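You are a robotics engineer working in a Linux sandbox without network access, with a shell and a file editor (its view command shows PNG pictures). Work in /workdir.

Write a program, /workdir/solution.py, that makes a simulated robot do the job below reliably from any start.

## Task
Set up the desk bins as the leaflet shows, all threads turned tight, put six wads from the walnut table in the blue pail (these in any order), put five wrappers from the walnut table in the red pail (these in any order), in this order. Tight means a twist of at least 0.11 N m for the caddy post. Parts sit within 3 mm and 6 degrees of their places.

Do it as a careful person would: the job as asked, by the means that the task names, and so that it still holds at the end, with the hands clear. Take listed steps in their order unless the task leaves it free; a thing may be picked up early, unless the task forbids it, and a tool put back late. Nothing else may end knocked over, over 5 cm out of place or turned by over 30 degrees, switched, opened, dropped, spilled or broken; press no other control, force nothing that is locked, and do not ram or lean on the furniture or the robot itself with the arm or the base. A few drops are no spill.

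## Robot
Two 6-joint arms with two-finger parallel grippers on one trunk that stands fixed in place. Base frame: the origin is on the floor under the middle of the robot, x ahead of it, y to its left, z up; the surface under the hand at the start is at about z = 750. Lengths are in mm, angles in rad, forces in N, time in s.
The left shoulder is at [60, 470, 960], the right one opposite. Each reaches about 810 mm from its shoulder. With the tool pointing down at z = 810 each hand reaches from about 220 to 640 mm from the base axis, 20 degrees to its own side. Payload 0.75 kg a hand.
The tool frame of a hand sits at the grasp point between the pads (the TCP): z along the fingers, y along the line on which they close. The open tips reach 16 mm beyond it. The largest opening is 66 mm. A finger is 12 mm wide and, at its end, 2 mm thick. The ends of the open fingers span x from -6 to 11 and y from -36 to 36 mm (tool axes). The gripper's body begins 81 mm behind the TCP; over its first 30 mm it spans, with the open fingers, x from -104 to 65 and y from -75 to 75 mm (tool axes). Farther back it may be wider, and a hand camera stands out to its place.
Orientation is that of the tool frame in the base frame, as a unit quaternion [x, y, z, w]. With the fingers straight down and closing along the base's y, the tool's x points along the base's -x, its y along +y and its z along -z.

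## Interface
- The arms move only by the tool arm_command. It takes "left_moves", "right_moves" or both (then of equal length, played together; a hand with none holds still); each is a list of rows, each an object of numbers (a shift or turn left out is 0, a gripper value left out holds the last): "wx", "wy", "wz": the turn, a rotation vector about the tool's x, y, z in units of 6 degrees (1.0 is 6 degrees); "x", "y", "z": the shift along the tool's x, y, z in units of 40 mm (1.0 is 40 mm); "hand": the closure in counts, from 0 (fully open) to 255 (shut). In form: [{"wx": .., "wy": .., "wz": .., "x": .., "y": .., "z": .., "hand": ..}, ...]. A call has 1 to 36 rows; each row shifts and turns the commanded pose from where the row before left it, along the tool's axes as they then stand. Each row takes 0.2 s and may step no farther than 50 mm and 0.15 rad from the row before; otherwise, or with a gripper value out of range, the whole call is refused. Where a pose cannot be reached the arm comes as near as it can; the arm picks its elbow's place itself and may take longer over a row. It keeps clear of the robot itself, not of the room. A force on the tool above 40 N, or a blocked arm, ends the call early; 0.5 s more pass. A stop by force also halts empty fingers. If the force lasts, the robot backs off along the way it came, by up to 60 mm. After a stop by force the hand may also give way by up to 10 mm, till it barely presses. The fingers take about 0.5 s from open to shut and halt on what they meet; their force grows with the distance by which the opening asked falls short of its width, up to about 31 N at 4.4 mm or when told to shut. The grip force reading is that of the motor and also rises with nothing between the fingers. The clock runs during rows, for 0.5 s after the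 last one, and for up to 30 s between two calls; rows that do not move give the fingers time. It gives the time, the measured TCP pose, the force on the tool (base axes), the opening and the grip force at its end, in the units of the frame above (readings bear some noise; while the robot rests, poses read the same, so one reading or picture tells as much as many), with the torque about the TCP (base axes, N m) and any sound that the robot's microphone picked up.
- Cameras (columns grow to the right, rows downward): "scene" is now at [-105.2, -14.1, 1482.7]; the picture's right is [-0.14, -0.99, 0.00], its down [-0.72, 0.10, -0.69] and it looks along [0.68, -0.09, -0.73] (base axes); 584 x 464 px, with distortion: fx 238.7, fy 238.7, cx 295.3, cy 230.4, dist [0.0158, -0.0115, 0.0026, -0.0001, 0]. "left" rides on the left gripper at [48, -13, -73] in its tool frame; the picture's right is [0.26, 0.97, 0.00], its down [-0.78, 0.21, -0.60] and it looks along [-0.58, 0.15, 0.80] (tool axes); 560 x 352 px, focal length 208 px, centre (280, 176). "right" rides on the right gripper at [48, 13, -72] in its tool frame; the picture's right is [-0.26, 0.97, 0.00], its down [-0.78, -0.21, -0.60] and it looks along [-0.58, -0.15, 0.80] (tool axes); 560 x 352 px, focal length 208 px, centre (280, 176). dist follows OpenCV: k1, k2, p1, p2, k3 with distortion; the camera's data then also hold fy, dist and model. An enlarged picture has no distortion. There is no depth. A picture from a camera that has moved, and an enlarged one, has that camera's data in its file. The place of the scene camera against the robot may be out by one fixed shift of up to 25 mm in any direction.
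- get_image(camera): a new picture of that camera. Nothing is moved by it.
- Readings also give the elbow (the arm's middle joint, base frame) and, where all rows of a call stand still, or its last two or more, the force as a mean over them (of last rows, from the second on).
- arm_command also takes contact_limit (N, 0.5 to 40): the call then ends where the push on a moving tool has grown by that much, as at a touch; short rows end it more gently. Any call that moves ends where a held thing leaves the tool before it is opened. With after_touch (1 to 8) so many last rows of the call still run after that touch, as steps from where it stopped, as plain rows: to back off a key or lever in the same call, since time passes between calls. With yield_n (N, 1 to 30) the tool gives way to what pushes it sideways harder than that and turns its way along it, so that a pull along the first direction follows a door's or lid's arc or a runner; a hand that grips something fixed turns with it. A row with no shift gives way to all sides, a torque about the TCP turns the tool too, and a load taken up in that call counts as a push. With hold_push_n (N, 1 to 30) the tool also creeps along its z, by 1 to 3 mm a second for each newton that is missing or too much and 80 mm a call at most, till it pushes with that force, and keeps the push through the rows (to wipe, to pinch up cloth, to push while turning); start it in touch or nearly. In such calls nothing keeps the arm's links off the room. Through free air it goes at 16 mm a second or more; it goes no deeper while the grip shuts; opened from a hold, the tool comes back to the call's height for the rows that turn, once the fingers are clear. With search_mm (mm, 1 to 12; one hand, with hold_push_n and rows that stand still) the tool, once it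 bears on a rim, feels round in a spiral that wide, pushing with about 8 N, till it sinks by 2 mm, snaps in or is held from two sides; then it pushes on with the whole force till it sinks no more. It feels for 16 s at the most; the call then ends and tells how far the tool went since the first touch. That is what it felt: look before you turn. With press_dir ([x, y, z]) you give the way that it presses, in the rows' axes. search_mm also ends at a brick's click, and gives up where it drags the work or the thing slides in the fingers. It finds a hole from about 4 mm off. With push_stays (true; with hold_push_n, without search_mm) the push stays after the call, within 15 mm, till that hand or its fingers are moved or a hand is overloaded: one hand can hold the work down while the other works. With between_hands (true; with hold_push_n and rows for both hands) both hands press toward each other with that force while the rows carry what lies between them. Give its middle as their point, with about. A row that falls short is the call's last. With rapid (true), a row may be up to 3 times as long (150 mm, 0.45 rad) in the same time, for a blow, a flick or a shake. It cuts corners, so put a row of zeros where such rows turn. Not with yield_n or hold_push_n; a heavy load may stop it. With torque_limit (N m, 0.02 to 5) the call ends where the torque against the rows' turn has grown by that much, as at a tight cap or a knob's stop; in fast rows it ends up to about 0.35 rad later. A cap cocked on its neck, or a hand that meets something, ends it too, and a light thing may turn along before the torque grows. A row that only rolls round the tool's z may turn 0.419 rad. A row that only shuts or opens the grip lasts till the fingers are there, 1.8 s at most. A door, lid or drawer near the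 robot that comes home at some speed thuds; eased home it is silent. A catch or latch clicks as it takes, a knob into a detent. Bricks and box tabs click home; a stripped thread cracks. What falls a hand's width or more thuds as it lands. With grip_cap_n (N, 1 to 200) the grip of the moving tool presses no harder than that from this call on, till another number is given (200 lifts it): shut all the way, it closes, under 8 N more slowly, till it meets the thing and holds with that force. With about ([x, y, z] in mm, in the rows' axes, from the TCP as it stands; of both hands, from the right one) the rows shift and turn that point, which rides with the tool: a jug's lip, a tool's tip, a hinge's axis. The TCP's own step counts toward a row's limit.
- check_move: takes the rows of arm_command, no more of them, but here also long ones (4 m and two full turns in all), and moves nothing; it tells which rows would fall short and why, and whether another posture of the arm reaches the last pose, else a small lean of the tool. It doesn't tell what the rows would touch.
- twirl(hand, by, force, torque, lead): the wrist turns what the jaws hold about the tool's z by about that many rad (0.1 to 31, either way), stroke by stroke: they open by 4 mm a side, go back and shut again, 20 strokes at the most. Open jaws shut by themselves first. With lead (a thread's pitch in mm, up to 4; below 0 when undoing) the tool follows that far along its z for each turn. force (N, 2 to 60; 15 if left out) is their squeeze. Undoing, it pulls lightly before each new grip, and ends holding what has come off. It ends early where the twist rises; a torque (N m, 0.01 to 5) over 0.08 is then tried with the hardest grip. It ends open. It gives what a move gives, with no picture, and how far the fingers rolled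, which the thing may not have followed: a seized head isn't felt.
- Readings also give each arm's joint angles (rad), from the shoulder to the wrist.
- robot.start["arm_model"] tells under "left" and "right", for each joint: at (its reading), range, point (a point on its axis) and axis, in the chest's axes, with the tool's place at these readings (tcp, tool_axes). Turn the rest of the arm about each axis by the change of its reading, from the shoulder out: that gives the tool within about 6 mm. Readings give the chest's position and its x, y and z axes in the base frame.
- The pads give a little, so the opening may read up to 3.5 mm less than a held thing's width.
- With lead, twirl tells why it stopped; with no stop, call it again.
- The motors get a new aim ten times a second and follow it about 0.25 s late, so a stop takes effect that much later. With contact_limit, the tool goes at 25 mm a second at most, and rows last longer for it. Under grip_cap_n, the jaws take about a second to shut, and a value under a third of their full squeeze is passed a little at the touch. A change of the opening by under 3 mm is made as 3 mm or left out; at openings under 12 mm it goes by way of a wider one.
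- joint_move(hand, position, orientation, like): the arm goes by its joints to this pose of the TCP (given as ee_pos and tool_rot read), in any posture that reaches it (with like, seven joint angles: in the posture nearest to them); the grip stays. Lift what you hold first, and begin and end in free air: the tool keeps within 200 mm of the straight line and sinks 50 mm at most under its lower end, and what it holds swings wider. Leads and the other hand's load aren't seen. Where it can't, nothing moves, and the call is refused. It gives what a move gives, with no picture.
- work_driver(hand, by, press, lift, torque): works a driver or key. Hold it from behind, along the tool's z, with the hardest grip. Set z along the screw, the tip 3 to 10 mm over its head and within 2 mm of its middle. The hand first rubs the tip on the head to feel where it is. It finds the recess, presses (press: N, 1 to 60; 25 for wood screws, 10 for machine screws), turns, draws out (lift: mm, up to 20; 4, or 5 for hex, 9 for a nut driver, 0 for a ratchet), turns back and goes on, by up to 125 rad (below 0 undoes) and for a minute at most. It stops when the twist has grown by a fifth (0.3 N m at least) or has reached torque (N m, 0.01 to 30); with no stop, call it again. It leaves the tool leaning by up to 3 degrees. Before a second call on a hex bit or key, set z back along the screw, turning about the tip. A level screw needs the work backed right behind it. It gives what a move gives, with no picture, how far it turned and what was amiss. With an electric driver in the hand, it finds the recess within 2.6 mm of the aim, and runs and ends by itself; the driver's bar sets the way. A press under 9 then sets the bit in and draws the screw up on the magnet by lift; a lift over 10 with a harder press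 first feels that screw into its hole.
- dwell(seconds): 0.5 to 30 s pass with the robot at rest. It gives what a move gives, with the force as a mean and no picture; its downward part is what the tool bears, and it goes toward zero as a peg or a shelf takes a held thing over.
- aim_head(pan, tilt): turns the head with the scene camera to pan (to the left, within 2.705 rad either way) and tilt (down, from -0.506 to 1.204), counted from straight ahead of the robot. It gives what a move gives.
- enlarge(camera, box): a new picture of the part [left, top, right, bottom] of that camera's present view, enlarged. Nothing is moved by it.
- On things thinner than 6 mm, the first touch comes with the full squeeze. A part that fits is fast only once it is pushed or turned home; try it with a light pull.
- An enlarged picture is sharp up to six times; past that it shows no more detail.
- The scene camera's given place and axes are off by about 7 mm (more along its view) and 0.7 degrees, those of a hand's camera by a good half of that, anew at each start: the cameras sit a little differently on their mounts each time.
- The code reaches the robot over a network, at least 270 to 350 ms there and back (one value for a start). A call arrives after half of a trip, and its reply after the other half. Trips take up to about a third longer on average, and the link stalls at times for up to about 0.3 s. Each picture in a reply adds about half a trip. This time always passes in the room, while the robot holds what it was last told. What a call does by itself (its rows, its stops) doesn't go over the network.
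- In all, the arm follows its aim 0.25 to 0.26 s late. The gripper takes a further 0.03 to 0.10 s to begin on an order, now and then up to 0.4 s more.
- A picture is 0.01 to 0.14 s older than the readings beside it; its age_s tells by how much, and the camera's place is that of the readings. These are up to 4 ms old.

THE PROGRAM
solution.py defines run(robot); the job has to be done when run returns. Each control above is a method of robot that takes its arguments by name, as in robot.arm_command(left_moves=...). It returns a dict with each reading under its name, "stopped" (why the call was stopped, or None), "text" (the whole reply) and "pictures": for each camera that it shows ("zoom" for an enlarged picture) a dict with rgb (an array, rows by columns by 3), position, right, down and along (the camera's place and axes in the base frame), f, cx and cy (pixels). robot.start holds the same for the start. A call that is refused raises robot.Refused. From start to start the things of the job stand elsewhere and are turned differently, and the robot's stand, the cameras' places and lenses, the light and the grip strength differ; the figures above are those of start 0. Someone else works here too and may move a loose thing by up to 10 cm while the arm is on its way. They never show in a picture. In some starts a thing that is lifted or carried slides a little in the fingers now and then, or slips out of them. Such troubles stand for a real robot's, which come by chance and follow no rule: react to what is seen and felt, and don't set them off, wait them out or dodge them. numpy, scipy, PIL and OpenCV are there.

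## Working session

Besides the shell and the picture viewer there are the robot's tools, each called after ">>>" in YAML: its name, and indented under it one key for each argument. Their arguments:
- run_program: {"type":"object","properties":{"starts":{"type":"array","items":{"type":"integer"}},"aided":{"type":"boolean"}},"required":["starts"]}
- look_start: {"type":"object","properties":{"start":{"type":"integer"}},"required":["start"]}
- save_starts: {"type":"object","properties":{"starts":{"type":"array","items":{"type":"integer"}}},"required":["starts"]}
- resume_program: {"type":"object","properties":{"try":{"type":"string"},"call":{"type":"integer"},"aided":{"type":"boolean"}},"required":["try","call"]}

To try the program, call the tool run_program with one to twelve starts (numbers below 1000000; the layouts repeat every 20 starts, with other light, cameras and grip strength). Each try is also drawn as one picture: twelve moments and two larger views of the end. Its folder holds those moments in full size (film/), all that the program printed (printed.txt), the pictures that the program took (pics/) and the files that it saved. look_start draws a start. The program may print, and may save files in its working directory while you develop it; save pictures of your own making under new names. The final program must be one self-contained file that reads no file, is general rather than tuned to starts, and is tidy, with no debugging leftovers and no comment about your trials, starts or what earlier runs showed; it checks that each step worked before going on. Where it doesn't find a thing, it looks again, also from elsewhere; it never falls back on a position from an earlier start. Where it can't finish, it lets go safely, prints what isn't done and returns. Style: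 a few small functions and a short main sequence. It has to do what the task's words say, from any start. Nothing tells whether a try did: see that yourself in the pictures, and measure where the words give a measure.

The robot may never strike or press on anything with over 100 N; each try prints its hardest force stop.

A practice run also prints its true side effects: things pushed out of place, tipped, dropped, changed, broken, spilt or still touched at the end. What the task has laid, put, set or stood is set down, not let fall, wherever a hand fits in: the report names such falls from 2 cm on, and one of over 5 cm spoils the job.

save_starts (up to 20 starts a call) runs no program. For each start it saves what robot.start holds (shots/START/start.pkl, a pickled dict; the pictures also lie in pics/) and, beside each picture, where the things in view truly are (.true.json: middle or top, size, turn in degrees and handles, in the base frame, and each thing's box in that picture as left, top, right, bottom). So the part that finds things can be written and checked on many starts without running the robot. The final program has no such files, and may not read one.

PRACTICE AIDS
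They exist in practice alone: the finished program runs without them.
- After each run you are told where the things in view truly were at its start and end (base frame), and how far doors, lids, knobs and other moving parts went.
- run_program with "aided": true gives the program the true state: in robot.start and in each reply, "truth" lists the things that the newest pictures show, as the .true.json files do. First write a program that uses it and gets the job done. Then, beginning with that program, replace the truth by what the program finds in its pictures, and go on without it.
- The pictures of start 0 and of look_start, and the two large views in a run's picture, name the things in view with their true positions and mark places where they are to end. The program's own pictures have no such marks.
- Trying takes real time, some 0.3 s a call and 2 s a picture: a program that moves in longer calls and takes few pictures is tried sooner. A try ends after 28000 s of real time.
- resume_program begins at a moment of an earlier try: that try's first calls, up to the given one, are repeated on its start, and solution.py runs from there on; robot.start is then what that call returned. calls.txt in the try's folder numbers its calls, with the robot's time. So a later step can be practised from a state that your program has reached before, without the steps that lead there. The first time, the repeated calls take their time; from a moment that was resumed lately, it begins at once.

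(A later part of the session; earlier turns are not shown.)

```bash
cd /workdir && cat src/30_vision* 
```

```text
# ---------------------------------------------------------------- seeing

HUES = {'red': (-5, 14, 0.42), 'orange': (25, 11, 0.58), 'yellow': (54, 16, 0.35),
        'green': (130, 35, 0.25), 'blue': (217, 18, 0.45)}  # hue, its spread, least saturation
ON_TABLE = np.array([30, 30, 0.01, 1e-5, 1e-5, 0.3])  # how far a pose may differ from its guess
STANDING = np.array([30, 30, 3, 1e-5, 1e-5, 0.3])
AHEAD = np.array([5, 0.01, 0.01, 1e-5, 1e-5, 1e-5])
FREE = np.array([30, 30, 30, 0.3, 0.3, 0.3])


class View:
    """A picture and the pose of its camera; hidden marks the pixels that show the robot's fingers."""

    def __init__(self, picture, pose):
        self.rgb = cv2.GaussianBlur(picture['rgb'].astype(np.float32), (0, 0), 0.9)
        self.hsv = cv2.cvtColor(self.rgb, cv2.COLOR_RGB2HSV)
        self.f, self.centre, self.pose = picture['f'], np.array([picture['cx'], picture['cy']]) - 0.5, pose
        self.hidden = np.zeros(self.rgb.shape[:2], np.uint8)
        self.masks = {}

    def project(self, points):
        local = (points - self.pose[:3, 3]) @ self.pose[:3, :3]
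        return self.centre + self.f * local[..., :2] / np.maximum(local[..., 2:], 5)

    def at_height(self, pixels, z):
        ray = np.insert((np.asarray(pixels) - self.centre) / self.f, 2, 1, axis=-1) @ self.pose[:3, :3].T
        return self.pose[:3, 3] + ray * (z - self.pose[2, 3]) / np.minimum(ray[..., 2:], -0.05)

    def scale(self, points):
        """Pixels to the mm."""
        return self.f / np.maximum((points - self.pose[:3, 3]) @ self.pose[:3, 2], 5)

    def mask(self, colour):
        if colour not in self.masks:
            hue, saturation, value = cv2.split(self.hsv)
            if colour == 'any':
                mask = value >= 0
            elif colour in ('grey', 'lit'):  # no warmer than the robot's own black
                warmth = (self.rgb[..., 0] - self.rgb[..., 2] - 1) / (value + 0.01)
                mask = (saturation < 0.42) & (warmth < np.clip(np.median(np.r_[warmth[self.hidden > 0], 0]), 0.08, 0.3))
            else:
                middle, spread, least = HUES[colour]
                mask = (abs((hue - middle + 180) % 360 - 180) < spread) & (saturation > least) & (value > 14)
            self.masks[colour] = (mask & (self.hidden == 0)).astype(np.uint8)
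        return self.masks[colour]

    def cover(self, points, image=None, value=1):
        """Paints the convex hull of the points."""
        image = np.zeros_like(self.hidden) if image is None else image
        hull = cv2.convexHull(np.clip(self.project(points) * 16, -1e6, 1e6).round().astype(np.int32))
        return cv2.fillConvexPoly(image, hull, value, shift=4)

    def silhouette(self, part, pose, colour=None, above=0):
        image = np.zeros_like(self.hidden)
        for piece in (piece for piece in part.pieces if piece.colour != 'lit'):
            area = self.cover(apply(pose, piece.above(above)))
            if piece.window is not None:
                area &= self.cover(apply(pose, piece.window))
            image[area > 0] = not piece.hole and colour in (None, piece.colour)
        return image


def sample(image, pixels, outside=0):
    pixels = pixels.astype(np.float32)
    return cv2.remap(image, pixels[..., 0], pixels[..., 1], cv2.INTER_LINEAR, borderValue=outside)


def depth_in(hull, pixels):
    """How far the pixels lie inside a convex polygon."""
    along = unit(np.roll(hull, -1, 0) - hull)
    inward = np.stack([-along[:, 1], along[:, 0]], 1)
    return (pixels @ inward.T - (hull * inward).sum(1)).min(1)


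def hull_of(view, points):
    pixels = view.project(points)
    order = cv2.convexHull(pixels.astype(np.float32), returnPoints=False)[:, 0]
    return order, pixels[order]


def outline(view, part, pose):
    """For each piece: its colour, the points on its visible outline and their outward normals in the picture."""
    hulls = {piece: hull_of(view, apply(pose, piece.corners)) for piece in part.pieces}
    for index, (piece, (order, hull)) in enumerate(hulls.items()):
        steps = np.roll(hull, -1, 0) - hull
        ends = np.cumsum(np.linalg.norm(steps, axis=1))
        places = np.interp(np.linspace(0, ends[-1], int(np.clip(ends[-1] / 5, 24, 160)), endpoint=False),
                           np.r_[0, ends], np.arange(len(ends) + 1))
        side = places.astype(int)
        corners = piece.corners[order]
        points = corners[side] + (np.roll(corners, -1, 0) - corners)[side] * (places - side)[:, None]
        normals = unit(np.stack([steps[side, 1], -steps[side, 0]], 1))
        pixels = view.project(apply(pose, points))
        seen = points[:, 2] >= part.sunk
        if piece.window is None:
            covers = [cover for other, (_, cover) in hulls.items() if other is not piece and other.window is None]
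        else:
            seen &= depth_in(hull_of(view, apply(pose, piece.window))[1], pixels) > 2
            covers = [hull_of(view, apply(pose, other.above(points[0, 2])))[1] for other in part.pieces[index:]
                      if other.window is None and other.corners[:, 2].max() > points[0, 2] + 1]
        for cover in covers:
            seen &= depth_in(cover, pixels) < -1
        if seen.any() and piece.colour != 'cover':
            yield piece.colour, points[seen], normals[seen] * (-1 if piece.hole else 1)


def find_edges(view, colour, pixels, normals, reach):
    """Seeks the edge of a colour along each normal; gives where it is, whether it was found, and whether it is in view."""
    offsets = np.arange(-reach - 3, reach + 3.1, 0.5)
    line = pixels[:, None] + normals[:, None] * offsets[:, None]
    across = 1.5 * np.stack([-normals[:, 1], normals[:, 0]], 1)[:, None]
    rgb = sum(sample(view.rgb, line + k * across) for k in (-1, 0, 1)) / 3
    steps, inside = rgb[:, 5:-7] - rgb[:, 7:-5], sample(view.mask(colour).astype(np.float32), line)
    slope = steps.mean(2) if colour == 'lit' else np.linalg.norm(steps, axis=2)
    apart = 1 if colour == 'lit' else 1 - 0.8 * inside[:, 12:]
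    free = sample((view.hidden == 0).astype(np.float32), line) > 0.99
    free = free[:, :-12] & free[:, 12:] & free[:, 6:-6]
    offsets = offsets[6:-6]
    score = slope * inside[:, :-12] * apart * free * np.exp(-0.5 * (offsets / reach) ** 2)
    score = score[:, 1:-1] * (slope[:, 1:-1] >= np.maximum(slope[:, :-2], slope[:, 2:]))
    best, rows = score.argmax(1) + 1, np.arange(len(pixels))
    before, peak, after = (slope[rows, best + k] for k in (-1, 0, 1))
    offset = offsets[best] + 0.25 * (before - after) / np.minimum(before - 2 * peak + after, -1e-6)
    return pixels + normals * offset[:, None], score.max(1) > 0.5, free[:, len(offsets) // 2]


def fit(sights, guess, spread, reaches=(7, 4, 2, 1.2), edges=outline):
    """Draws the outline of a shape onto the edges in the pictures; sights are pairs of a view and the shape.

    Gives the pose and the share of the visible outline that lies on an edge.
    """
    pose, share = guess, 0.0
    if getattr(sights[0][1], 'round', False):
        spread = np.r_[spread[:5], 1e-5]
    for reach in reaches:
        matches, in_view = [], 0
        for view, shape in sights:
            for colour, points, normals in edges(view, shape, pose):
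                placed = apply(pose, points)
                span = float(np.clip(reach * np.median(view.scale(placed)), 2, 40))
                targets, found, free = find_edges(view, colour, view.project(placed), normals, span)
                matches.append((view, points[found], normals[found], targets[found], span))
                in_view += free.sum()
        for _ in range(4):
            normal, gradient, close = np.diag(spread ** -2.0), change_between(pose, guess) / spread ** 2, 0
            for view, points, normals, targets, span in matches:
                placed = apply(pose, points)
                pixels, scale = view.project(placed), view.scale(placed)
                miss = ((targets - pixels) * normals).sum(1)
                outward = -((pixels - view.centre) * normals).sum(1) / view.f
                pull = np.column_stack([normals, outward]) @ view.pose[:3, :3].T * scale[:, None]
                rows = np.hstack([pull, np.cross(placed - pose[:3, 3], pull)])
                weight = 0.3 / (1 + (miss / max(0.7, span / 4)) ** 2)
                normal += rows.T @ (rows * weight[:, None])
                gradient += rows.T @ (weight * miss)
                close += (abs(miss) < np.maximum(1.2, 0.7 * scale)).sum()
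            pose = nudged(pose, np.linalg.solve(normal, gradient))
            share = close / max(in_view, 30)
    return pose, share


def best_shift(view, part, pose, slack):
    """Slides the part's silhouette over the mask of its colour; gives the best score and the pose there."""
    middle = apply(pose, [0, 0, part.height / 2])
    margin = int(np.clip(5 * view.scale(middle), 2, 12))
    shape, whole = view.silhouette(part, pose, part.colour, part.sunk), view.silhouette(part, pose, part.colour)
    around = cv2.dilate(shape, np.ones((2 * margin + 1,) * 2, np.uint8))
    if shape.sum() < 20:
        return -1.0, pose
    x, y, width, height = cv2.boundingRect(around)
    around &= 1 - whole
    template = (shape / shape.sum() - 0.7 * around / max(around.sum(), 1))[y:y + height, x:x + width]
    pad = int(slack * view.scale(middle)) + 1
    mask = np.pad(view.mask(part.colour), pad)[y:y + height + 2 * pad, x:x + width + 2 * pad]
    scores = cv2.matchTemplate(mask.astype(np.float32), template.astype(np.float32), cv2.TM_CCORR)
    _, score, _, peak = cv2.minMaxLoc(scores)
    moved = view.at_height(view.project(middle) + np.array(peak) - pad, middle[2])
    return score, slide(*(moved - middle)) @ pose


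def blobs(view, mask, z, least_area):
    """The middles, at height z, of the mask's patches that are at least so large (mm^2)."""
    _, _, stats, middles = cv2.connectedComponentsWithStats(mask)
    points = view.at_height(middles[1:], z)
    return points[stats[1:, cv2.CC_STAT_AREA] > least_area * view.scale(points) ** 2]


def search(view, part, guesses, slack):
    """The best match of a part near any of the guessed poses, and its score."""
    score, pose = max((best_shift(view, part, guess, slack) for guess in guesses), key=lambda found: found[0], default=(-1, None))
    return (score, pose) if pose is None else best_shift(view, part, pose, 15)


def match(view, part, guess):
    """The pose of a part that is at the guess or near it; else None."""
    pose, share = fit([(view, part)], guess, ON_TABLE)
    if share < 0.6:
        fits = [fit([(view, part)], start, STANDING) for start in (guess, search(view, part, [guess], 35)[1])]
        pose, share = max(fits, key=lambda found: found[1])
    return pose if share > 0.5 else None


def find_owl(view, pose):
    """The pose of a pail with the yaw that its owl shows; None where the owl does not face the camera."""
    facing = on_table(*pose[:2, 3], np.arctan2(*(view.pose - pose)[1::-1, 3]) + np.pi / 2, pose[2, 3] - TABLE)
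    degrees, z = np.meshgrid(np.arange(-75, 75.1, 0.5), np.arange(36, 92.0))
    wall = (48.8 + 0.077 * z)[..., None] * np.stack([np.sin(degrees * DEG), -np.cos(degrees * DEG), 0 * z], -1)
    rgb = sample(view.rgb, view.project(apply(facing, wall + z[..., None] * [0, 0, 1]))) + 1
    pattern = np.zeros(z.shape, np.float32)
    for middle, height, half_width, half_height, pale in OWL:
        pattern[np.hypot((degrees - middle) / half_width, (z - height) / half_height) < 1] = pale
    pattern = cv2.GaussianBlur(pattern, (0, 0), 1.5)[:, abs(degrees[0] + 5) < 18.1]
    scores = cv2.matchTemplate(rgb.min(2) / rgb.max(2), pattern, cv2.TM_CCOEFF_NORMED)[0]
    return facing @ spin(Z, (degrees[0, scores.argmax()] + 23) * DEG) if scores.max() > 0.6 else None


def stitch(tiles):
    """One picture from enlarged pictures that share a camera."""
    f = tiles[0]['f']
    corners = np.array([(np.array(corner) - [tile['cx'], tile['cy']]) * f / tile['f']
                        for tile in tiles for corner in ((0, 0), tile['rgb'].shape[1::-1])])
    cx, cy = -corners.min(0)
    rgb = np.zeros((*np.ptp(corners, axis=0).astype(int)[::-1], 3), np.uint8)
    for tile in tiles:
        k = f / tile['f']
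        warp = np.array([[k, 0, cx - 0.5 - k * (tile['cx'] - 0.5)], [0, k, cy - 0.5 - k * (tile['cy'] - 0.5)]])
        cv2.warpAffine(tile['rgb'], warp, rgb.shape[1::-1], rgb, borderMode=cv2.BORDER_TRANSPARENT)
    return dict(tiles[0], rgb=rgb, cx=cx, cy=cy)


def disc(diameter):
    return cv2.getStructuringElement(cv2.MORPH_ELLIPSE, (int(diameter) | 1,) * 2)


class TableMap:
    """A view redrawn as from straight above, at the height of the litter, without the parts that are known."""

    def __init__(self, view, xs, ys, known, whole_table=False):
        self.eye, self.cell = view.pose[:3, 3], 1.5 if whole_table else 0.5
        grid = np.meshgrid(np.arange(*xs, self.cell), np.arange(*ys, self.cell), [TABLE + 12], indexing='ij')
        self.points = np.stack(grid, -1)[:, :, 0]
        pixels = view.project(self.points)
        blur = 0.4 * self.cell * view.scale(self.points.mean((0, 1)))
        colour = np.log((8 if whole_table else 30) + sample(cv2.GaussianBlur(view.rgb, (0, 0), blur) if blur > 0.8 else view.rgb, pixels))
        covered = view.hidden | (view.hsv[..., 2] < 0.5)
        for part, pose in known.items():
            covered |= view.silhouette(part, pose)
        self.open = 1 - cv2.dilate(sample(covered, pixels, 1), self.disc(13 if whole_table else 7))
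        if whole_table:
            self.open &= self.between_edges(colour)
        self.light = colour.mean(2)
        grain = abs(self.light - cv2.GaussianBlur(self.light, (0, 0), 2.5))
        self.rough = (cv2.GaussianBlur(grain, (0, 0), 2) > (0.04 if whole_table else 0.025)) & self.open
        self.yellow = sample(view.mask('yellow'), pixels)
        self.bare = self.open & (1 - cv2.morphologyEx(self.rough, cv2.MORPH_OPEN, self.disc(10)))

    def disc(self, diameter):
        return disc(diameter / self.cell)

    def between_edges(self, colour):
        """Marks the columns between the table's left and right edge."""
        ys = self.points[0, :, 1]
        steps = np.linalg.norm(np.roll(colour, 4, 1) - np.roll(colour, -4, 1), axis=2)
        edges = ys[np.ma.median(np.ma.array(steps, mask=self.open == 0), axis=0).filled(1) > 0.13]
        return (ys > max(edges[edges < -430], default=-np.inf)) & (ys < min(edges[edges > 430], default=np.inf))

    def leaflet(self):
        """Points on the largest patterned thing at the back of the table, without what lies before its straight foot."""
        behind = (self.points[..., 0] > 640) & (abs(self.points[..., 1]) < 470)
        _, labels, stats, _ = cv2.connectedComponentsWithStats(self.rough & behind)
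        cells = labels == 1 + np.argmax(np.r_[stats[1:, cv2.CC_STAT_AREA], 0])
        if cells.sum() < 2500:
            return np.empty((0, 2))
        points, foot = self.points[cells][:, :2], self.points[cells & (cells.cumsum(0) == 1)][:, :2]
        normals = spin(Z, np.arange(-30, 30, 0.5) * DEG)[:, :2, X]
        levels = normals @ foot.T
        support = (abs(levels[:, :, None] - levels[:, None]) < 2).sum(2)
        best = np.unravel_index(support.argmax(), support.shape)
        return points[points @ normals[best[0]] > levels[best] - 2]

    def litter(self, leaflet):
        """The kind and pose of each crumpled thing outside the leaflet's outline."""
        outside = depth_in(leaflet, self.points[..., :2].reshape(-1, 2)).reshape(self.open.shape) < -2
        solid = cv2.morphologyEx((self.rough | self.yellow & self.open) & outside, cv2.MORPH_CLOSE, self.disc(8))
        count, labels = cv2.connectedComponents(cv2.morphologyEx(solid, cv2.MORPH_OPEN, self.disc(19)))
        for label in range(1, count):
            patch = labels == label
            around = self.light[(cv2.dilate(patch.astype(np.uint8), self.disc(22)) > patch) & (self.open > 0)]
            for cells in self.split(np.argwhere(patch)):
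                points, yellow, light = (layer[tuple(cells.T)] for layer in (self.points, self.yellow, self.light))
                middle = points.mean(0)
                smear = 5 * (middle - self.eye)[:2] / (middle - self.eye)[2]
                sizes, axes = np.linalg.eigh(np.cov(points[:, :2].T) - np.outer(smear, smear))
                pale = len(around) and np.percentile(light, 85) > np.median(around) + 0.05
                if len(cells) * self.cell ** 2 > 600 and sizes[1] < 28 ** 2 and (pale or yellow.mean() > 0.22):
                    yield 'wrapper' if yellow.mean() > 0.22 else 'wad', on_table(*middle[:2], np.arctan2(axes[1, 1], axes[0, 1]))

    def split(self, cells):
        """Parts a patch that is as large as two or three things."""
        count = int(len(cells) * self.cell ** 2 / 2400 + 0.4)
        if not 2 <= count <= 4:
            return [cells]
        labels = cv2.kmeans(cells.astype(np.float32), count, None, (cv2.TERM_CRITERIA_MAX_ITER, 20, 0), 3, cv2.KMEANS_PP_CENTERS)[1]
        return [cells[labels[:, 0] == k] for k in range(count)]

    def bare_spots(self, radius):
        """Places with nothing but table for that far round."""
        room = cv2.distanceTransform(np.pad(self.bare.astype(np.uint8), 1), cv2.DIST_L2, 5)[1:-1, 1:-1] * self.cell
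        return self.points[::14, ::14][room[::14, ::14] > radius][:, :2]
```

```bash
cd /workdir && cat src/40_arm* src/50_bench*
```

```text
# ---------------------------------------------------------------- the arms

UPPER_ARM, FOREARM, HAND = 305.9, 300.0, 199.7
JOINT_AXES = (Z, Y, Y, Z, Y, Z)
LOWEST = np.array([-2.2, -1.2, 0.36, -2.4, 0.25, -3.04])
HIGHEST = np.array([2.2, 1.39, 2.6, 2.4, 2.10, 3.04])
DOWN = spin(Y, np.pi)
STICTION = np.array([0.16, 0.7, 0.4, 0.16, 0.22, 0.18]) * DEG  # how far each joint trails its command
STIFFNESS = np.array([61, 252, 240, 47, 135, 30]) * 1000  # N mm/rad
SWAY = np.outer([-2.2, 2, -1.8, 1.6, -1.4, 1.2, -1, 0.8, -0.6, 0.4, 0], STICTION * [1, 1, -1, 1, 1, 1])
ERROR_SPREAD = np.r_[np.array([0.7, 0.7, 0.9, 2.5, 2.5, 3.5]) * DEG,  # offsets of the joints
                     12, 12, 10, 0.5 * DEG, 0.5 * DEG,  # place of the shoulder
                     0.4, 0.4, 0.8, 0.2 * DEG, 0.2 * DEG, 0.2 * DEG]  # place of the camera
FINGER = np.array([(16, -3.5, 8, 0, 2), (-20, -14, 16, 3, 18), (-47, -26, 26, 5, 28), (-80, -26, 26, 5, 28)])  # z, xs, ys
HAND_BOXES = (((-20, 35), (-75, 75), (-115, -79)), ((35, 65), (-38, 38), (-105, -72)),
              ((-104, -20), (-38, 38), (-160, -105)), ((-38, 38), (-38, 38), (-200, -115)))


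def joint_frames(angles):
    """The frames of the six joints and of the tool, seen from the shoulder."""
    frames, pose = [], np.eye(4)
    for k, (axis, length) in enumerate(zip(JOINT_AXES, (0, UPPER_ARM, FOREARM, 0, 0, HAND))):
        frames.append(pose @ spin(axis, angles[..., k]))
        pose = frames[-1] @ slide(z=length)
    return frames + [pose]


def joint_angles(tool, least_bend=0.0):
    """The angles that give the tool this pose, seen from the shoulder; a stretched arm where it is too far."""
    x, y, z = np.moveaxis(tool[..., :3, 3] - HAND * tool[..., :3, 2], -1, 0)
    bend = np.arccos(np.clip((x * x + y * y + z * z - UPPER_ARM ** 2 - FOREARM ** 2) / (2 * UPPER_ARM * FOREARM), -1, 1))
    swing, bend = np.arctan2(y, x), np.maximum(bend, least_bend)
    lift = np.arctan2(np.hypot(x, y), z) - np.arctan2(FOREARM * np.sin(bend), UPPER_ARM + FOREARM * np.cos(bend))
    wrist = spin(Y, -lift - bend) @ spin(Z, -swing) @ tool
    return np.stack([swing, lift, bend, np.arctan2(wrist[..., 1, 2], wrist[..., 0, 2]),
                     np.arccos(np.clip(wrist[..., 2, 2], -1, 1)), np.arctan2(wrist[..., 2, 1], -wrist[..., 2, 0])], -1)


def droop(angles):
    """How far the arm's weight pulls each joint from its command."""
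    outreach = np.linalg.norm(joint_frames(angles)[-1][..., :2, 3], axis=-1)
    return (np.array([0, 0.1, 0.35, 0, 0, 0]) + np.multiply.outer(outreach, [0, 0.0019, 0, 0, 0, 0])) * DEG


def leeway(angles):
    """How far the joints are from the nearest end of their ranges."""
    return np.minimum(angles - LOWEST, HIGHEST - angles).min(-1)


def paced(aims, speed):
    """Joint angles along a path through the aims, for each row of at most so many mm."""
    aims = np.vstack([np.linspace(a, b, 2 + int(abs(b - a).max() / 0.02))[:-1] for a, b in zip(aims, aims[1:])] + [aims[-1]])
    poses = joint_frames(aims)[-1]
    steps = change_between(poses[:-1], poses[1:])
    spent = np.cumsum(np.maximum(np.linalg.norm(steps[:, :3], axis=1) / speed, np.linalg.norm(steps[:, 3:], axis=1) / 0.14))
    marks = np.linspace(0, spent[-1], 2 + int(spent[-1]))[1:]
    return np.stack([np.interp(marks, np.r_[0, spent], column) for column in aims.T], 1)


def finger_points(opening, side, depths=(16, 9, 2, -6, -14, -23, -34, -47, -63, -80)):
    sections = np.stack([np.interp(np.negative(depths), -FINGER[:, 0], column) for column in FINGER.T], 1)
    points = np.vstack([block((left, (left + right) / 2, right), (inner, outer), (z,)) for z, left, right, inner, outer in sections])
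    return (points + [0, opening / 2, 0]) * [1, side, 1]


def finger_edges(view, opening, pose):
    """The outline of the fingertips in the hand's camera; pose is that of the tool, taken about the camera."""
    lines = (((13.9, 13.7, -11), (8.85, 2.8, 14.2), 12), ((6.6, 0, 16), (-2, 0, 16), 6), ((-1.8, 0.07, 14.2), (-13.9, 3.4, -20), 12))
    for (start, end, count), side in itertools.product(lines, (1, -1)):
        points = (np.linspace(start, end, count) + [0, opening / 2, 0]) * [1, side, 1] - view.pose[:3, 3]
        along = unit(np.gradient(view.project(apply(pose, points)), axis=0))
        yield 'any', points, along @ [[0, 1], [-1, 0]]


def camera_pose(picture):
    return frame(picture['position'], np.stack([picture['right'], picture['down'], picture['along']], 1))


def zoom(robot, camera, wide, pixels, margin=8):
    """An enlarged picture that holds these pixels of the camera's wide view."""
    size = np.array(wide.rgb.shape[1::-1], float)
    pixels = np.clip(pixels + 0.5, 0, size)
    extent = size * np.clip(((np.ptp(pixels, axis=0) + 2 * margin) / size).max(), 0.07, 1)
    corner = np.clip((pixels.min(0) + pixels.max(0) - extent) / 2, 0, size - extent)
    return robot.enlarge(camera=camera, box=[*map(float, corner), *map(float, corner + extent)])['pictures']['zoom']


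class Arm:
    """Moves an arm to true poses, making up for its calibrated errors and for the friction in its joints."""

    def __init__(self, robot, side):
        self.robot, self.side, self.sign = robot, side, 1 if side == 'left' else -1
        self.shoulder = slide(60, 470 * self.sign, 960)
        self.given_mount = frame((48.1, -12.7 * self.sign, -72.7), np.transpose(
            [[0.256 * self.sign, 0.9666, 0], [-0.7755, 0.2054 * self.sign, -0.597], [-0.5772, 0.1528 * self.sign, 0.8022]]))
        self.mount = self.given_mount
        self.wide = View(robot.start['pictures'][side], self.mount)
        self.error, self.sightings = np.zeros(len(ERROR_SPREAD)), []
        self.home = joint_angles(slide(220, 50 * self.sign, 120) @ DOWN)
        self.load, self.load_pose = None, None  # the part in the hand and its pose in the tool's frame
        self.snapped = False
        self.read(robot.start)
        self.aim, self.trim = self.angles - droop(self.angles), np.zeros(6)  # the command, and what it needs beyond the droop

    def read(self, reply):
        tool = frame(reply[f'{self.side}_ee_pos'], Rotation.from_quat(reply[f'{self.side}_tool_rot']).as_matrix())
        self.angles = joint_angles(inverse(self.shoulder) @ tool)
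        self.opening, self.force = reply[f'{self.side}_grip_width'], np.array(reply[f'{self.side}_contact_force'])
        self.twist = reply[f'{self.side}_wrist_torque'][Z]
        self.snapped |= 'snap' in str(reply.get('heard'))
        return reply

    def true_frames(self, angles, error=None):
        error = self.error if error is None else error
        base = nudged(self.shoulder, np.r_[error[6:11], 0])
        return [base @ pose for pose in joint_frames(angles + error[:6])]

    def angles_for(self, pose, least_bend=0.0):
        base = nudged(self.shoulder, np.r_[self.error[6:11], 0])
        return joint_angles(inverse(base) @ pose, least_bend) - self.error[:6]

    def bearing(self, pose):
        return np.arctan2(pose[..., 1, 3] - self.shoulder[1, 3], pose[..., 0, 3] - self.shoulder[0, 3])

    @property
    def pose(self):
        return self.true_frames(self.angles)[-1]

    def command(self, rows, **options):
        reply = self.read(self.robot.arm_command(**{f'{self.side}_moves': rows}, **options))
        if reply['stopped'] or 'out of reach' in reply['text']:
            self.aim = self.angles - droop(self.angles) + self.trim
        if self.load and 'left the tool' in str(reply['stopped']):
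            name, self.load = self.load.name, None
            self.back_out(min(self.opening + 16, 66))
            raise Trouble(f'the {name} has slipped out of the fingers')
        return reply

    def send(self, aims, **options):
        """Runs the command through these joint angles, one to a row; gives why it was stopped, or None."""
        poses = joint_frames(np.vstack([self.aim, aims]))[-1]
        steps = change_between(np.eye(4), inverse(poses[:-1]) @ poses[1:]) / np.repeat([40, 6 * DEG], 3)
        rows = [dict(zip(('x', 'y', 'z', 'wx', 'wy', 'wz'), map(float, step))) for step in steps]
        for first in range(0, len(rows), 36):
            reply = self.command(rows[first:first + 36], **options)
            if reply['stopped'] or 'out of reach' in reply['text']:
                return reply['stopped'] or 'out of reach'
        self.aim = aims[-1]
        return None

    def give(self, force):
        """How far the joints give under this force on the tool."""
        *joints, tool = self.true_frames(self.angles)
        levers = [np.cross(joint[:3, axis], tool[:3, 3] - joint[:3, 3]) for joint, axis in zip(joints, JOINT_AXES)]
        return np.array(levers) @ force / STIFFNESS

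    def weigh(self):
        """Takes the trim of the two joints that bear the arm from the force reading."""
        self.trim[1:3] = (self.aim + self.give(self.force) + droop(self.angles) - self.angles)[1:3]

    def follow(self, path, speed=40, push=0.0, **options):
        """Moves through a list of joint angles at so many mm a row; the command leads each joint by its friction."""
        path = np.vstack([self.angles, path])
        lead = self.trim - droop(path[1:]) + STICTION * np.tanh(np.diff(path, axis=0) / (0.1 * DEG)) - self.give([0, 0, push])
        aims = np.vstack([self.aim, np.stack([path[:-1] + lead, path[1:] + lead], 1).reshape(-1, 6)])
        return self.send(paced(aims, speed), **options)

    def line(self, start, end):
        """The joint angles along the straight line between two poses, or as near to it as the arm reaches."""
        change = change_between(start, end)
        count = 2 + int(max(np.linalg.norm(change[:3]) / 20, np.linalg.norm(change[3:]) / 0.15))
        return self.angles_for(np.array([nudged(start, change * share) for share in np.linspace(0, 1, count)]), LOWEST[2] - 0.06)

    def go(self, pose, speed=15, **options):
        return self.follow(self.line(self.pose, pose)[1:], speed, **options)

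    def settle(self, pose, tolerance=0.9, tries=3):
        """Corrects the command until the tool has come to this pose; a fading sway frees the joints from their friction."""
        goal = self.angles_for(pose, LOWEST[2] - 0.06)
        for _ in range(tries):
            off = change_between(self.pose, pose)
            if max(*abs(off[:3] / [1, 1, 2]), 100 * np.linalg.norm(off[3:])) < tolerance or self.send(goal - droop(goal) + self.trim + SWAY):
                break
            self.trim = self.trim + 0.7 * (goal - self.angles)

    def insist(self, pose):
        """Leads the command on by what the tool lacks of this pose on the level, as when friction holds its load back."""
        for _ in range(4):
            off = change_between(self.pose, pose) * [1, 1, 0, 0, 0, 1]
            if np.linalg.norm(off[:2]) > 2.5 or abs(off[5]) > 1.5 * DEG:
                self.send(paced([self.aim, self.aim + self.angles_for(nudged(self.pose, off)) - self.angles], 12))

    def roll(self, angle, step, **options):
        """Turns the last joint alone to this angle, by so much a row."""
        aims = np.linspace(self.aim, np.r_[self.aim[:5], angle], 2 + int(abs(angle - self.aim[5]) / step))
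        return self.send(np.vstack([aims[1:], aims[-1]]), **options)

    def relax(self):
        """Takes the command back to where the tool is, so that it presses on nothing; the last joint keeps its aim."""
        self.weigh()
        self.send(paced(np.array([self.aim, np.r_[(self.angles - droop(self.angles) + self.trim)[:5], self.aim[5]]]), 20))

    def grip(self, opening, **options):
        """Opens the fingers that far; 0 shuts them on what lies between."""
        if opening == 0 or abs(opening - self.opening) > 2:
            self.command([{'hand': float(np.interp(opening, (0, 19, 35, 50, 66), (255, 180, 120, 60, 0)))}], **options)
        return self.opening

    def back_out(self, opening):
        self.grip(opening)
        self.go(self.pose @ slide(z=-45))

    def rest_at(self, angles):
        """Ends a move with a joint move, after which the commanded pose is known again."""
        tool = self.shoulder @ joint_frames(angles)[-1]
        with contextlib.suppress(self.robot.Refused):
            self.read(self.robot.joint_move(hand=self.side, position=tool[:3, 3].tolist(),
                                            orientation=Rotation.from_matrix(tool[:3, :3]).as_quat().tolist()))
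            self.aim, self.trim = angles, np.zeros(6)

    def hide(self, view, whole_arm=False):
        """Marks where the fingers, or all of the arm, stand in a view."""
        for side in (1, -1):
            fingers = finger_points(self.opening - 1.6, side, (16, -20, -48)) * [1.1, 1.04, 1.03]
            view.cover(apply(self.pose, fingers), view.hidden)
        if whole_arm:
            frames = self.true_frames(self.angles)
            for pose, box in [(frames[-1], box) for box in HAND_BOXES] + [(frames[2], ((-42, 42), (-42, 42), (0, FOREARM + 40)))]:
                view.cover(apply(pose, block(*box)), view.hidden)
        return view

    def look(self, points):
        """An enlarged view of these points from the hand's camera."""
        picture = zoom(self.robot, self.side, self.wide, self.wide.project(apply(inverse(self.pose), points)))
        self.angles = joint_angles(inverse(self.shoulder) @ camera_pose(picture) @ inverse(self.given_mount))
        return self.hide(View(picture, self.pose @ nudged(self.mount, self.error[11:])))

    def find_fingers(self):
        """Finds where the camera sits on the hand, from its pictures of the fingertips."""
        sights = []
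        for opening in (36, 50, 66):
            self.grip(opening)
            picture = zoom(self.robot, self.side, self.wide, self.wide.project(block((-15, 20), (-46, 46), (-5, 16))))
            sights.append((View(picture, self.given_mount), self.opening))
        self.mount = fit_mount(sights, self.given_mount)

    def calibrate(self):
        """Fits the arm's errors to all sightings: joint angles, a landmark's pose in the camera and its true pose."""
        angles, seen, true = map(np.array, zip(*self.sightings))

        def misses(scaled):
            error = scaled * ERROR_SPREAD
            off = change_between(true, self.true_frames(angles, error)[-1] @ nudged(self.mount, error[11:]) @ seen)
            return np.r_[(off / [0.6, 0.6, 0.8, 0.3 * DEG, 0.3 * DEG, 0.15 * DEG]).ravel(), scaled]

        self.error = least_squares(misses, self.error / ERROR_SPREAD, loss='soft_l1', f_scale=1.5).x * ERROR_SPREAD


def fit_mount(sights, mount):
    guess = slide(*mount[:3, 3])
    shifts = block(*[np.arange(-11, 11.1)] * 3)
    scores = 0
    for view, opening in sights:
        for _, points, normals in finger_edges(view, opening, guess):
            pixels = view.project(apply(guess, points[::2]) + shifts[:, None])
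            step = sample(view.rgb, pixels + 4 * normals[::2]) - sample(view.rgb, pixels - 4 * normals[::2])
            scores = scores + np.minimum(np.linalg.norm(step, axis=2), 25).sum(1)
    found, share = fit(sights, slide(*shifts[scores.argmax()]) @ guess, np.repeat([3, 0.15 * DEG], 3), (1.5, 1, 0.6), finger_edges)
    return guess @ inverse(found) @ mount


# ---------------------------------------------------------------- what is where on the table

LOOSE = (BLUE_PAIL, RED_PAIL, YELLOW_RING, GREEN_RING, KNOB, RED_SIGN, BLUE_SIGN, POST)
TABLE_X, TABLE_Y = (205, 880), (-760, 760)


class Bench:
    """The robot, and the poses of all things as they were last seen."""

    def __init__(self, robot):
        self.robot = robot
        self.left, self.right = self.arms = Arm(robot, 'left'), Arm(robot, 'right')
        self.poses, self.mounted = {}, set()
        self.wide = self.map = None
        self.decoys = []  # places where the table only looks like litter to the scene camera
        self.failures, self.chance = 0, np.random.default_rng(0)
        self.leaflet = np.array([[TABLE_X[1], -100], [TABLE_X[1], 100], [TABLE_X[1] + 50, 0]])

    def vary(self, spread, count):
        """Random numbers that grow with the failures of the present step, so that no try repeats the last."""
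        return self.chance.normal(0, spread * min(self.failures, 3), count)

    def aim_head(self):
        self.robot.aim_head(pan=0, tilt=0.85)
        picture = self.robot.get_image(camera='scene')['pictures']['scene']
        self.wide = View(picture, camera_pose(picture))

    def scene_view(self, picture):
        view = View(picture, self.wide.pose)
        for arm in self.arms:
            arm.hide(view, whole_arm=True)
        return view

    def look(self, points, margin=4):
        """An enlarged view of these points from the scene camera."""
        return self.scene_view(zoom(self.robot, 'scene', self.wide, self.wide.project(points), margin))

    def overview(self):
        pixels = self.wide.project(block(TABLE_X, TABLE_Y, (TABLE, TABLE + 20)))
        (left, top), (right, bottom) = np.clip([pixels.min(0), pixels.max(0)], 0, self.wide.rgb.shape[1::-1])
        cuts = np.linspace(left, right, 4)
        tiles = [zoom(self.robot, 'scene', self.wide, np.array([[a, top - 6], [b, bottom]]), 3) for a, b in zip(cuts, cuts[1:])]
        return self.scene_view(stitch(tiles))

    def place_caddy(self, pose):
        self.poses[CADDY] = on_table(*pose[:2, 3], yaw_of(pose))
        self.poses.update({part: self.poses[CADDY] @ SEATS[part] for part in self.mounted})

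    def shape(self, part):
        """The part as it shows now."""
        if part is CADDY:
            return assembly(self.mounted)
        if RING_OF.get(part) in self.mounted:
            part_to_ring = inverse(SEATS[part]) @ SEATS[RING_OF[part]]
            pieces = part.pieces + [piece.moved(part_to_ring) for piece in RING_OF[part].pieces]
            return replace(part, pieces=pieces, sunk=hidden_foot(part))
        return replace(part, sunk=hidden_foot(part)) if part in self.mounted else part

    def find_caddy(self, view, spread=ON_TABLE):
        """The caddy's pose: near where it was, or else where its blue and its red side show."""
        shape = self.shape(CADDY)
        sides = (blobs(view, view.mask(part.colour), TABLE + (75 if part in self.mounted else PLATE), 900) for part in (BLUE_PAIL, RED_PAIL))
        guesses = [on_table(*(blue + red)[:2] / 2, np.arctan2(*(red - blue)[1::-1])) @ slide(y=-WELL_Y)
                   for blue, red in itertools.product(*sides) if abs(np.linalg.norm((red - blue)[:2]) - 2 * WELL_X) < 25]
        best, best_share = None, 0.4
        for guess in (self.poses.get(CADDY), search(view, shape, guesses, 20)[1]):
            if guess is not None and best_share < 0.6:
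                pose, share = fit([(self.look(apply(guess, shape.corners)), shape)], guess, spread, (10, 7, 4, 2) * 2 + (1.2, 1.2))
                if share > best_share:
                    best, best_share = pose, share
        if best is None:
            raise Trouble('the caddy is not to be seen')
        return best

    def find(self, part, view):
        """Seeks a loose part on the whole table; the colour of parts that were found before is passed over."""
        lift = RACK_FLOOR if part.sunk else 0
        seeds = blobs(view, view.mask(part.colour), TABLE + lift + (part.height + part.sunk) / 2, 250)
        if part is POST and BLUE_SIGN in self.poses:
            seeds = np.vstack([seeds, apply(self.poses[BLUE_SIGN], [0, 35, 0])])
        seeds = [seed for seed in seeds if TABLE_X[0] < seed[0] < TABLE_X[1] and TABLE_Y[0] < seed[1] < TABLE_Y[1]]
        found = [search(view, part, [on_table(*seed[:2], yaw, lift) for yaw in part.yaws], part.radius + 20) for seed in seeds]
        least = 0.45 - 0.07 * min(self.failures, 4)  # a hand's camera will check a doubtful match
        for _, guess in sorted((match for match in found if match[0] > 0.25), key=lambda match: -match[0]):
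            pose, share = fit([(view, part)], guess, ON_TABLE)
            if least - 0.15 < share < 0.55:
                pose, share = fit([(self.look(apply(pose, part.corners), 8), part)], pose, ON_TABLE)
            if share > least:
                return pose
        return None

    def survey(self):
        """Looks at the whole table and finds the loose parts and the litter anew, but for what an arm hides."""
        view = self.overview()
        caddy = self.find_caddy(view)
        self.poses = {part: pose for part, pose in self.poses.items() if part not in (self.left.load, self.right.load)
                      and (part in (CADDY, RACK) or (view.silhouette(part, pose) & view.hidden).any())}
        self.place_caddy(caddy)
        for part in (*self.poses, *(part for part in LOOSE if part not in (*self.mounted, self.left.load, self.right.load))):
            pose = self.poses[part] if part in self.poses else self.find(part, view)
            if pose is not None:
                self.poses[part] = pose
                if part is not RACK:
                    area = cv2.dilate(view.silhouette(part, pose, above=part.sunk), disc(5))
                    for colour in {piece.colour for piece in part.pieces}:
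                        view.mask(colour)[area > 0] = 0
        for part, offset in ((BLUE_SIGN, 0), (RED_SIGN, 35)):
            if part in self.poses and part not in self.mounted:
                self.poses[RACK] = self.poses[part] @ slide(0, offset, -RACK_FLOOR)
        if BLUE_SIGN not in self.poses and RED_SIGN in self.poses and RED_SIGN not in self.mounted:
            self.poses[BLUE_SIGN] = self.poses[RACK] @ slide(z=RACK_FLOOR)  # hidden behind the red one
        self.map = TableMap(view, TABLE_X, TABLE_Y, self.poses, whole_table=True)
        self.leaflet = cv2.convexHull(np.vstack([self.leaflet, self.map.leaflet()]).astype(np.float32))[:, 0]
        self.note_litter(self.map, self.decoys)

    def note_litter(self, table_map, passed_over=()):
        known = [*passed_over, *(self.poses[piece] for piece in self.litter('wad', 'wrapper'))]
        for name, pose in table_map.litter(self.leaflet):
            if TABLE_X[0] < pose[0, 3] < TABLE_X[1] - 60 and all(distance(pose, other) > 38 for other in known):
                self.poses[scrap(name)] = pose

    def kit(self):
        return {part: pose for part, pose in self.poses.items() if part in (CADDY, RACK, *LOOSE)}

    def room(self, changes=()):
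        """The room as it is, or with some things elsewhere or, for None, gone."""
        changes = dict(changes)
        if CADDY in changes:
            changes.update({part: None if changes[CADDY] is None else changes[CADDY] @ SEATS[part] for part in self.mounted})
        return Room({part: pose for part, pose in {**self.poses, **changes}.items() if pose is not None}, self.leaflet)

    def arm_for(self, part):
        return self.left if part in (KNOB, BLUE_PAIL, YELLOW_RING) or part.name == 'wad' else self.right

    def litter(self, *names):
        return [part for part in self.poses if part.name in names]
```

```bash
cd /workdir && cat src/60_routes* 
```

```text
# ---------------------------------------------------------------- keeping clear

PLATFORM_X, PLATFORM_TOP = 210.0, 835.0


def box_points(*spans):
    points = block(*(np.linspace(a, b, 2 + int((b - a) / 25)) for a, b in spans))
    return points[((points == points.min(0)) | (points == points.max(0))).any(1)]


HAND_POINTS = np.vstack([box_points(*box) for box in HAND_BOXES])


class Room:
    """The table, the robot's platform, the leaflet and the things on the table."""

    def __init__(self, poses, leaflet):
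        tubes = [(*apply(pose, [x, y, 0])[:2], middle, half, pose[2, 3] + bottom, pose[2, 3] + top)
                 for part, pose in poses.items() for x, y, middle, half, bottom, top in part.tubes]
        for a, b in zip(leaflet, np.roll(leaflet, 1, 0)):
            tubes += [(x + 12, y, 0, 15, TABLE, TABLE + 330) for x, y in np.linspace(a, b, 2 + int(np.linalg.norm(b - a) / 18))[1:]]
        self.tubes = np.array(tubes, np.float32)

    def gaps(self, points, enough=40, table=TABLE):
        """The distance of each point from the nearest thing, as far as it is below enough."""
        x, y, z = np.moveaxis(points.astype(np.float32), -1, 0)
        platform = np.maximum(0.9 * (x - PLATFORM_X) + 0.4 * (z - TABLE), z - PLATFORM_TOP)
        gaps = np.minimum(np.minimum(z - table, platform), enough)
        least, most = points.min((0, 1), initial=1e4), points.max((0, 1), initial=-1e4)
        for middle_x, middle_y, middle, half, bottom, top in self.tubes:
            span = middle + half + enough
            if not (least[0] - span < middle_x < most[0] + span and least[1] - span < middle_y < most[1] + span):
                continue
            near = (abs(x - middle_x) < span) & (abs(y - middle_y) < span) & (z < top + enough)
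            beside = abs(np.hypot(x[near] - middle_x, y[near] - middle_y) - middle) - half
            above = np.maximum(z[near] - top, bottom - z[near])
            gap = np.hypot(np.maximum(beside, 0), np.maximum(above, 0)) + np.minimum(np.maximum(beside, above), 0)
            gaps[near] = np.minimum(gaps[near], gap)
        return gaps

    def clearance(self, arm, angles, opening, load=None, enough=40):
        """For each row of joint angles, how near the hand, the forearm and the load's points come to anything."""
        frames = arm.true_frames(np.reshape(angles, (-1, 6)))
        tip = np.vstack([finger_points(opening, 1), finger_points(opening, -1), np.empty((0, 3)) if load is None else load])
        forearm = apply(frames[2], block((0,), (0,), np.linspace(120, FOREARM, 5)))
        return np.min([self.gaps(apply(frames[-1], tip), enough, TABLE - 10).min(1),
                       self.gaps(apply(frames[-1], HAND_POINTS), enough + 4).min(1) - 4,
                       self.gaps(forearm, enough + 50).min(1) - 50], 0)


def load_points(arm):
    if arm.load is None:
        return None
    corners = arm.load.corners
    return apply(arm.load_pose, corners[::1 + len(corners) // 80])


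def way_out(arm, pose, height, outreach):
    """Joint angles that lead from a pose straight up to this height, and then in to this distance from the shoulder."""
    top, outward = slide(z=max(height - pose[2, 3], 0)) @ pose, (pose - arm.shoulder)[:2, 3]
    inner = slide(*outward * min(outreach / np.linalg.norm(outward) - 1, 0)) @ top
    return np.vstack([arm.line(pose, top), arm.line(top, inner)])


def route(room, arm, goal, margin):
    """The lowest way up, over and down to the goal's joint angles that keeps clear, else the clearest."""
    start, end = arm.pose, arm.true_frames(goal)[-1]
    if np.linalg.norm((start - end)[:3, 3]) < 25 and abs(goal - arm.angles).max() < 0.25:
        return [goal]
    at_ends = room.clearance(arm, [arm.angles, goal], arm.opening, load_points(arm), margin)
    options = []
    for height, outreach in itertools.product(min(start[2, 3], end[2, 3]) + np.arange(0, 360, 20), (np.inf, 560)):
        up, down = way_out(arm, start, height, outreach), way_out(arm, end, height, outreach)[::-1]
        over = np.linspace(up[-1], down[0], 2 + int(abs(down[0] - up[-1]).max() / 0.05))
        path = np.vstack([up, over, down])
        needed = np.repeat([0.7 * at_ends[0] - 1, margin - 1, 0.7 * at_ends[1] - 1], [len(up), len(over), len(down)])
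        gaps = room.clearance(arm, path, arm.opening, load_points(arm), margin)
        if leeway(path).min() > -0.15 and abs(path[:, 5]).max() < HIGHEST[5]:
            if (gaps >= needed).all():
                return path
            options.append(((gaps - np.minimum(needed, 8)).min(), path))
    spare, path = max(options, key=lambda option: option[0], default=(-99, None))
    if spare < -4:
        raise Trouble(f'the {arm.side} arm has no clear way')
    return path


def travel(bench, arm, goal, margin=22):
    """Takes the hand, and what it holds, to these joint angles."""
    if abs(goal - arm.angles).max() > 0.02:
        stopped = arm.follow(route(bench.room(), arm, goal, margin), 30 if arm.load else 42)
        if stopped:
            raise Trouble(f'the {arm.side} arm was stopped: {stopped}')


def park(bench, but=None):
    """Takes the empty hands out of the scene camera's sight."""
    for arm in bench.arms:
        if arm is not but and not arm.load and abs(arm.home - arm.angles).max() > 0.05:
            travel(bench, arm, arm.home)
            arm.rest_at(arm.home)


def look_round(bench):
    park(bench)
    bench.survey()


# ---------------------------------------------------------------- calibrating the arms

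def views_onto(bench, arm, place, most_slant, ranges, margin):
    """Joint angles, drawn at random, that show this place to the hand's camera."""
    bearing, slant, roll, away = bench.chance.uniform(
        (-np.pi, 0, -np.pi, ranges[0]), (np.pi, most_slant, np.pi, ranges[1]), (2500, 4)).T
    tools = (place @ spin(Z, bearing) @ spin(Y, slant) @ slide(z=away) @ DOWN @ spin(Z, roll)
             @ spin(Y, 20 * DEG) @ slide(*-arm.mount[:3, 3]))
    angles = arm.angles_for(tools)
    good = (leeway(angles) > 0.1) & (abs(angles[:, 3]) < 1.3) & (tools[:, 2, 2] < -0.5) & (tools[:, 1, 3] * arm.sign > -200)
    angles = angles[good][:300]
    return angles[bench.room().clearance(arm, angles, 66, enough=margin + 1) > margin]


def viewpoints(bench, arm, count, margin):
    """Joint angles that show the caddy to the hand's camera, as unlike each other and the earlier ones as may be."""
    angles = views_onto(bench, arm, bench.poses[CADDY], 58 * DEG, (190, 380), margin)
    chosen = [sighting[0] for sighting in arm.sightings] or [arm.home]
    for _ in range(min(count, len(angles))):
        unlike = np.linalg.norm((angles[:, None] - chosen) * [1.5, 1.5, 1.5, 1.2, 1.2, 0.5], axis=2).min(1)
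        chosen.append(angles[unlike.argmax()])
    return sorted(chosen[max(len(arm.sightings), 1):], key=lambda angles: angles[5])


def sight_caddy(bench, arm):
    """Finds the caddy in the hand's camera, and refits the arm's errors so that it lies where the scene camera saw it."""
    caddy, rough = bench.poses[CADDY], len(arm.sightings) < 3
    view = arm.look(apply(caddy, block((-150, 150), (-74, 74), (0, 30)) * (1.35 if rough else 1.05)))
    guess = search(view, CADDY, [caddy @ spin(Z, turn * DEG) for turn in (-6, 0, 6)], 70)[1] if rough else caddy
    pose, share = fit([(view, CADDY)], guess, FREE, (14, 8, 4, 2, 1.2, 1.2) if rough else (6, 4, 2, 1.2, 1.2))
    if share > 0.6 and distance(pose, caddy) < (25 if arm.sightings else 50):
        arm.sightings.append((arm.angles, inverse(view.pose) @ pose, caddy))
        arm.calibrate()


def calibrate(bench, arm, sightings, margin):
    """Shows the caddy to the hand's camera till the arm has so many sightings of it."""
    for _ in range(5):
        if len(arm.sightings) >= sightings:
            return
        caddy, before = bench.poses[CADDY], (list(arm.sightings), arm.error)
        for angles in viewpoints(bench, arm, sightings + 1 - len(arm.sightings), margin):
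            travel(bench, arm, angles, margin - 10)
            sight_caddy(bench, arm)
        look_round(bench)
        if distance(bench.poses[CADDY], caddy) > 3:  # someone has moved it meanwhile
            arm.sightings, arm.error = before
    raise Trouble(f"the {arm.side} hand's camera does not find the caddy")


def get_ready(bench):
    for arm in bench.arms:
        start = arm.pose
        arm.follow(np.vstack([arm.line(start, slide(z=max(1040 - start[2, 3], 0)) @ start), arm.home]))
        arm.rest_at(arm.home)
    bench.aim_head()
    seen = bench.find_caddy(bench.overview(), FREE)
    bench.place_caddy(seen)
    bench.wide.pose = bench.poses[CADDY] @ inverse(seen) @ bench.wide.pose
    bench.survey()
    for arm in bench.arms:
        arm.find_fingers()


def calibrate_arms(bench, sightings, margin):
    """Calibrates both arms; what they then share of an offset is the scene camera's, and is taken out of all that is known."""
    for arm in bench.arms:
        calibrate(bench, arm, sightings, margin)
    offset = (bench.left.error[6:8] + bench.right.error[6:8]) / 2
    back = slide(*-offset)
    bench.wide.pose, bench.leaflet = back @ bench.wide.pose, bench.leaflet - offset
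    bench.poses = {part: back @ pose for part, pose in bench.poses.items()}
    for arm in bench.arms:
        arm.error[6:8] -= offset
        arm.sightings = [(angles, seen, back @ true) for angles, seen, true in arm.sightings]
```

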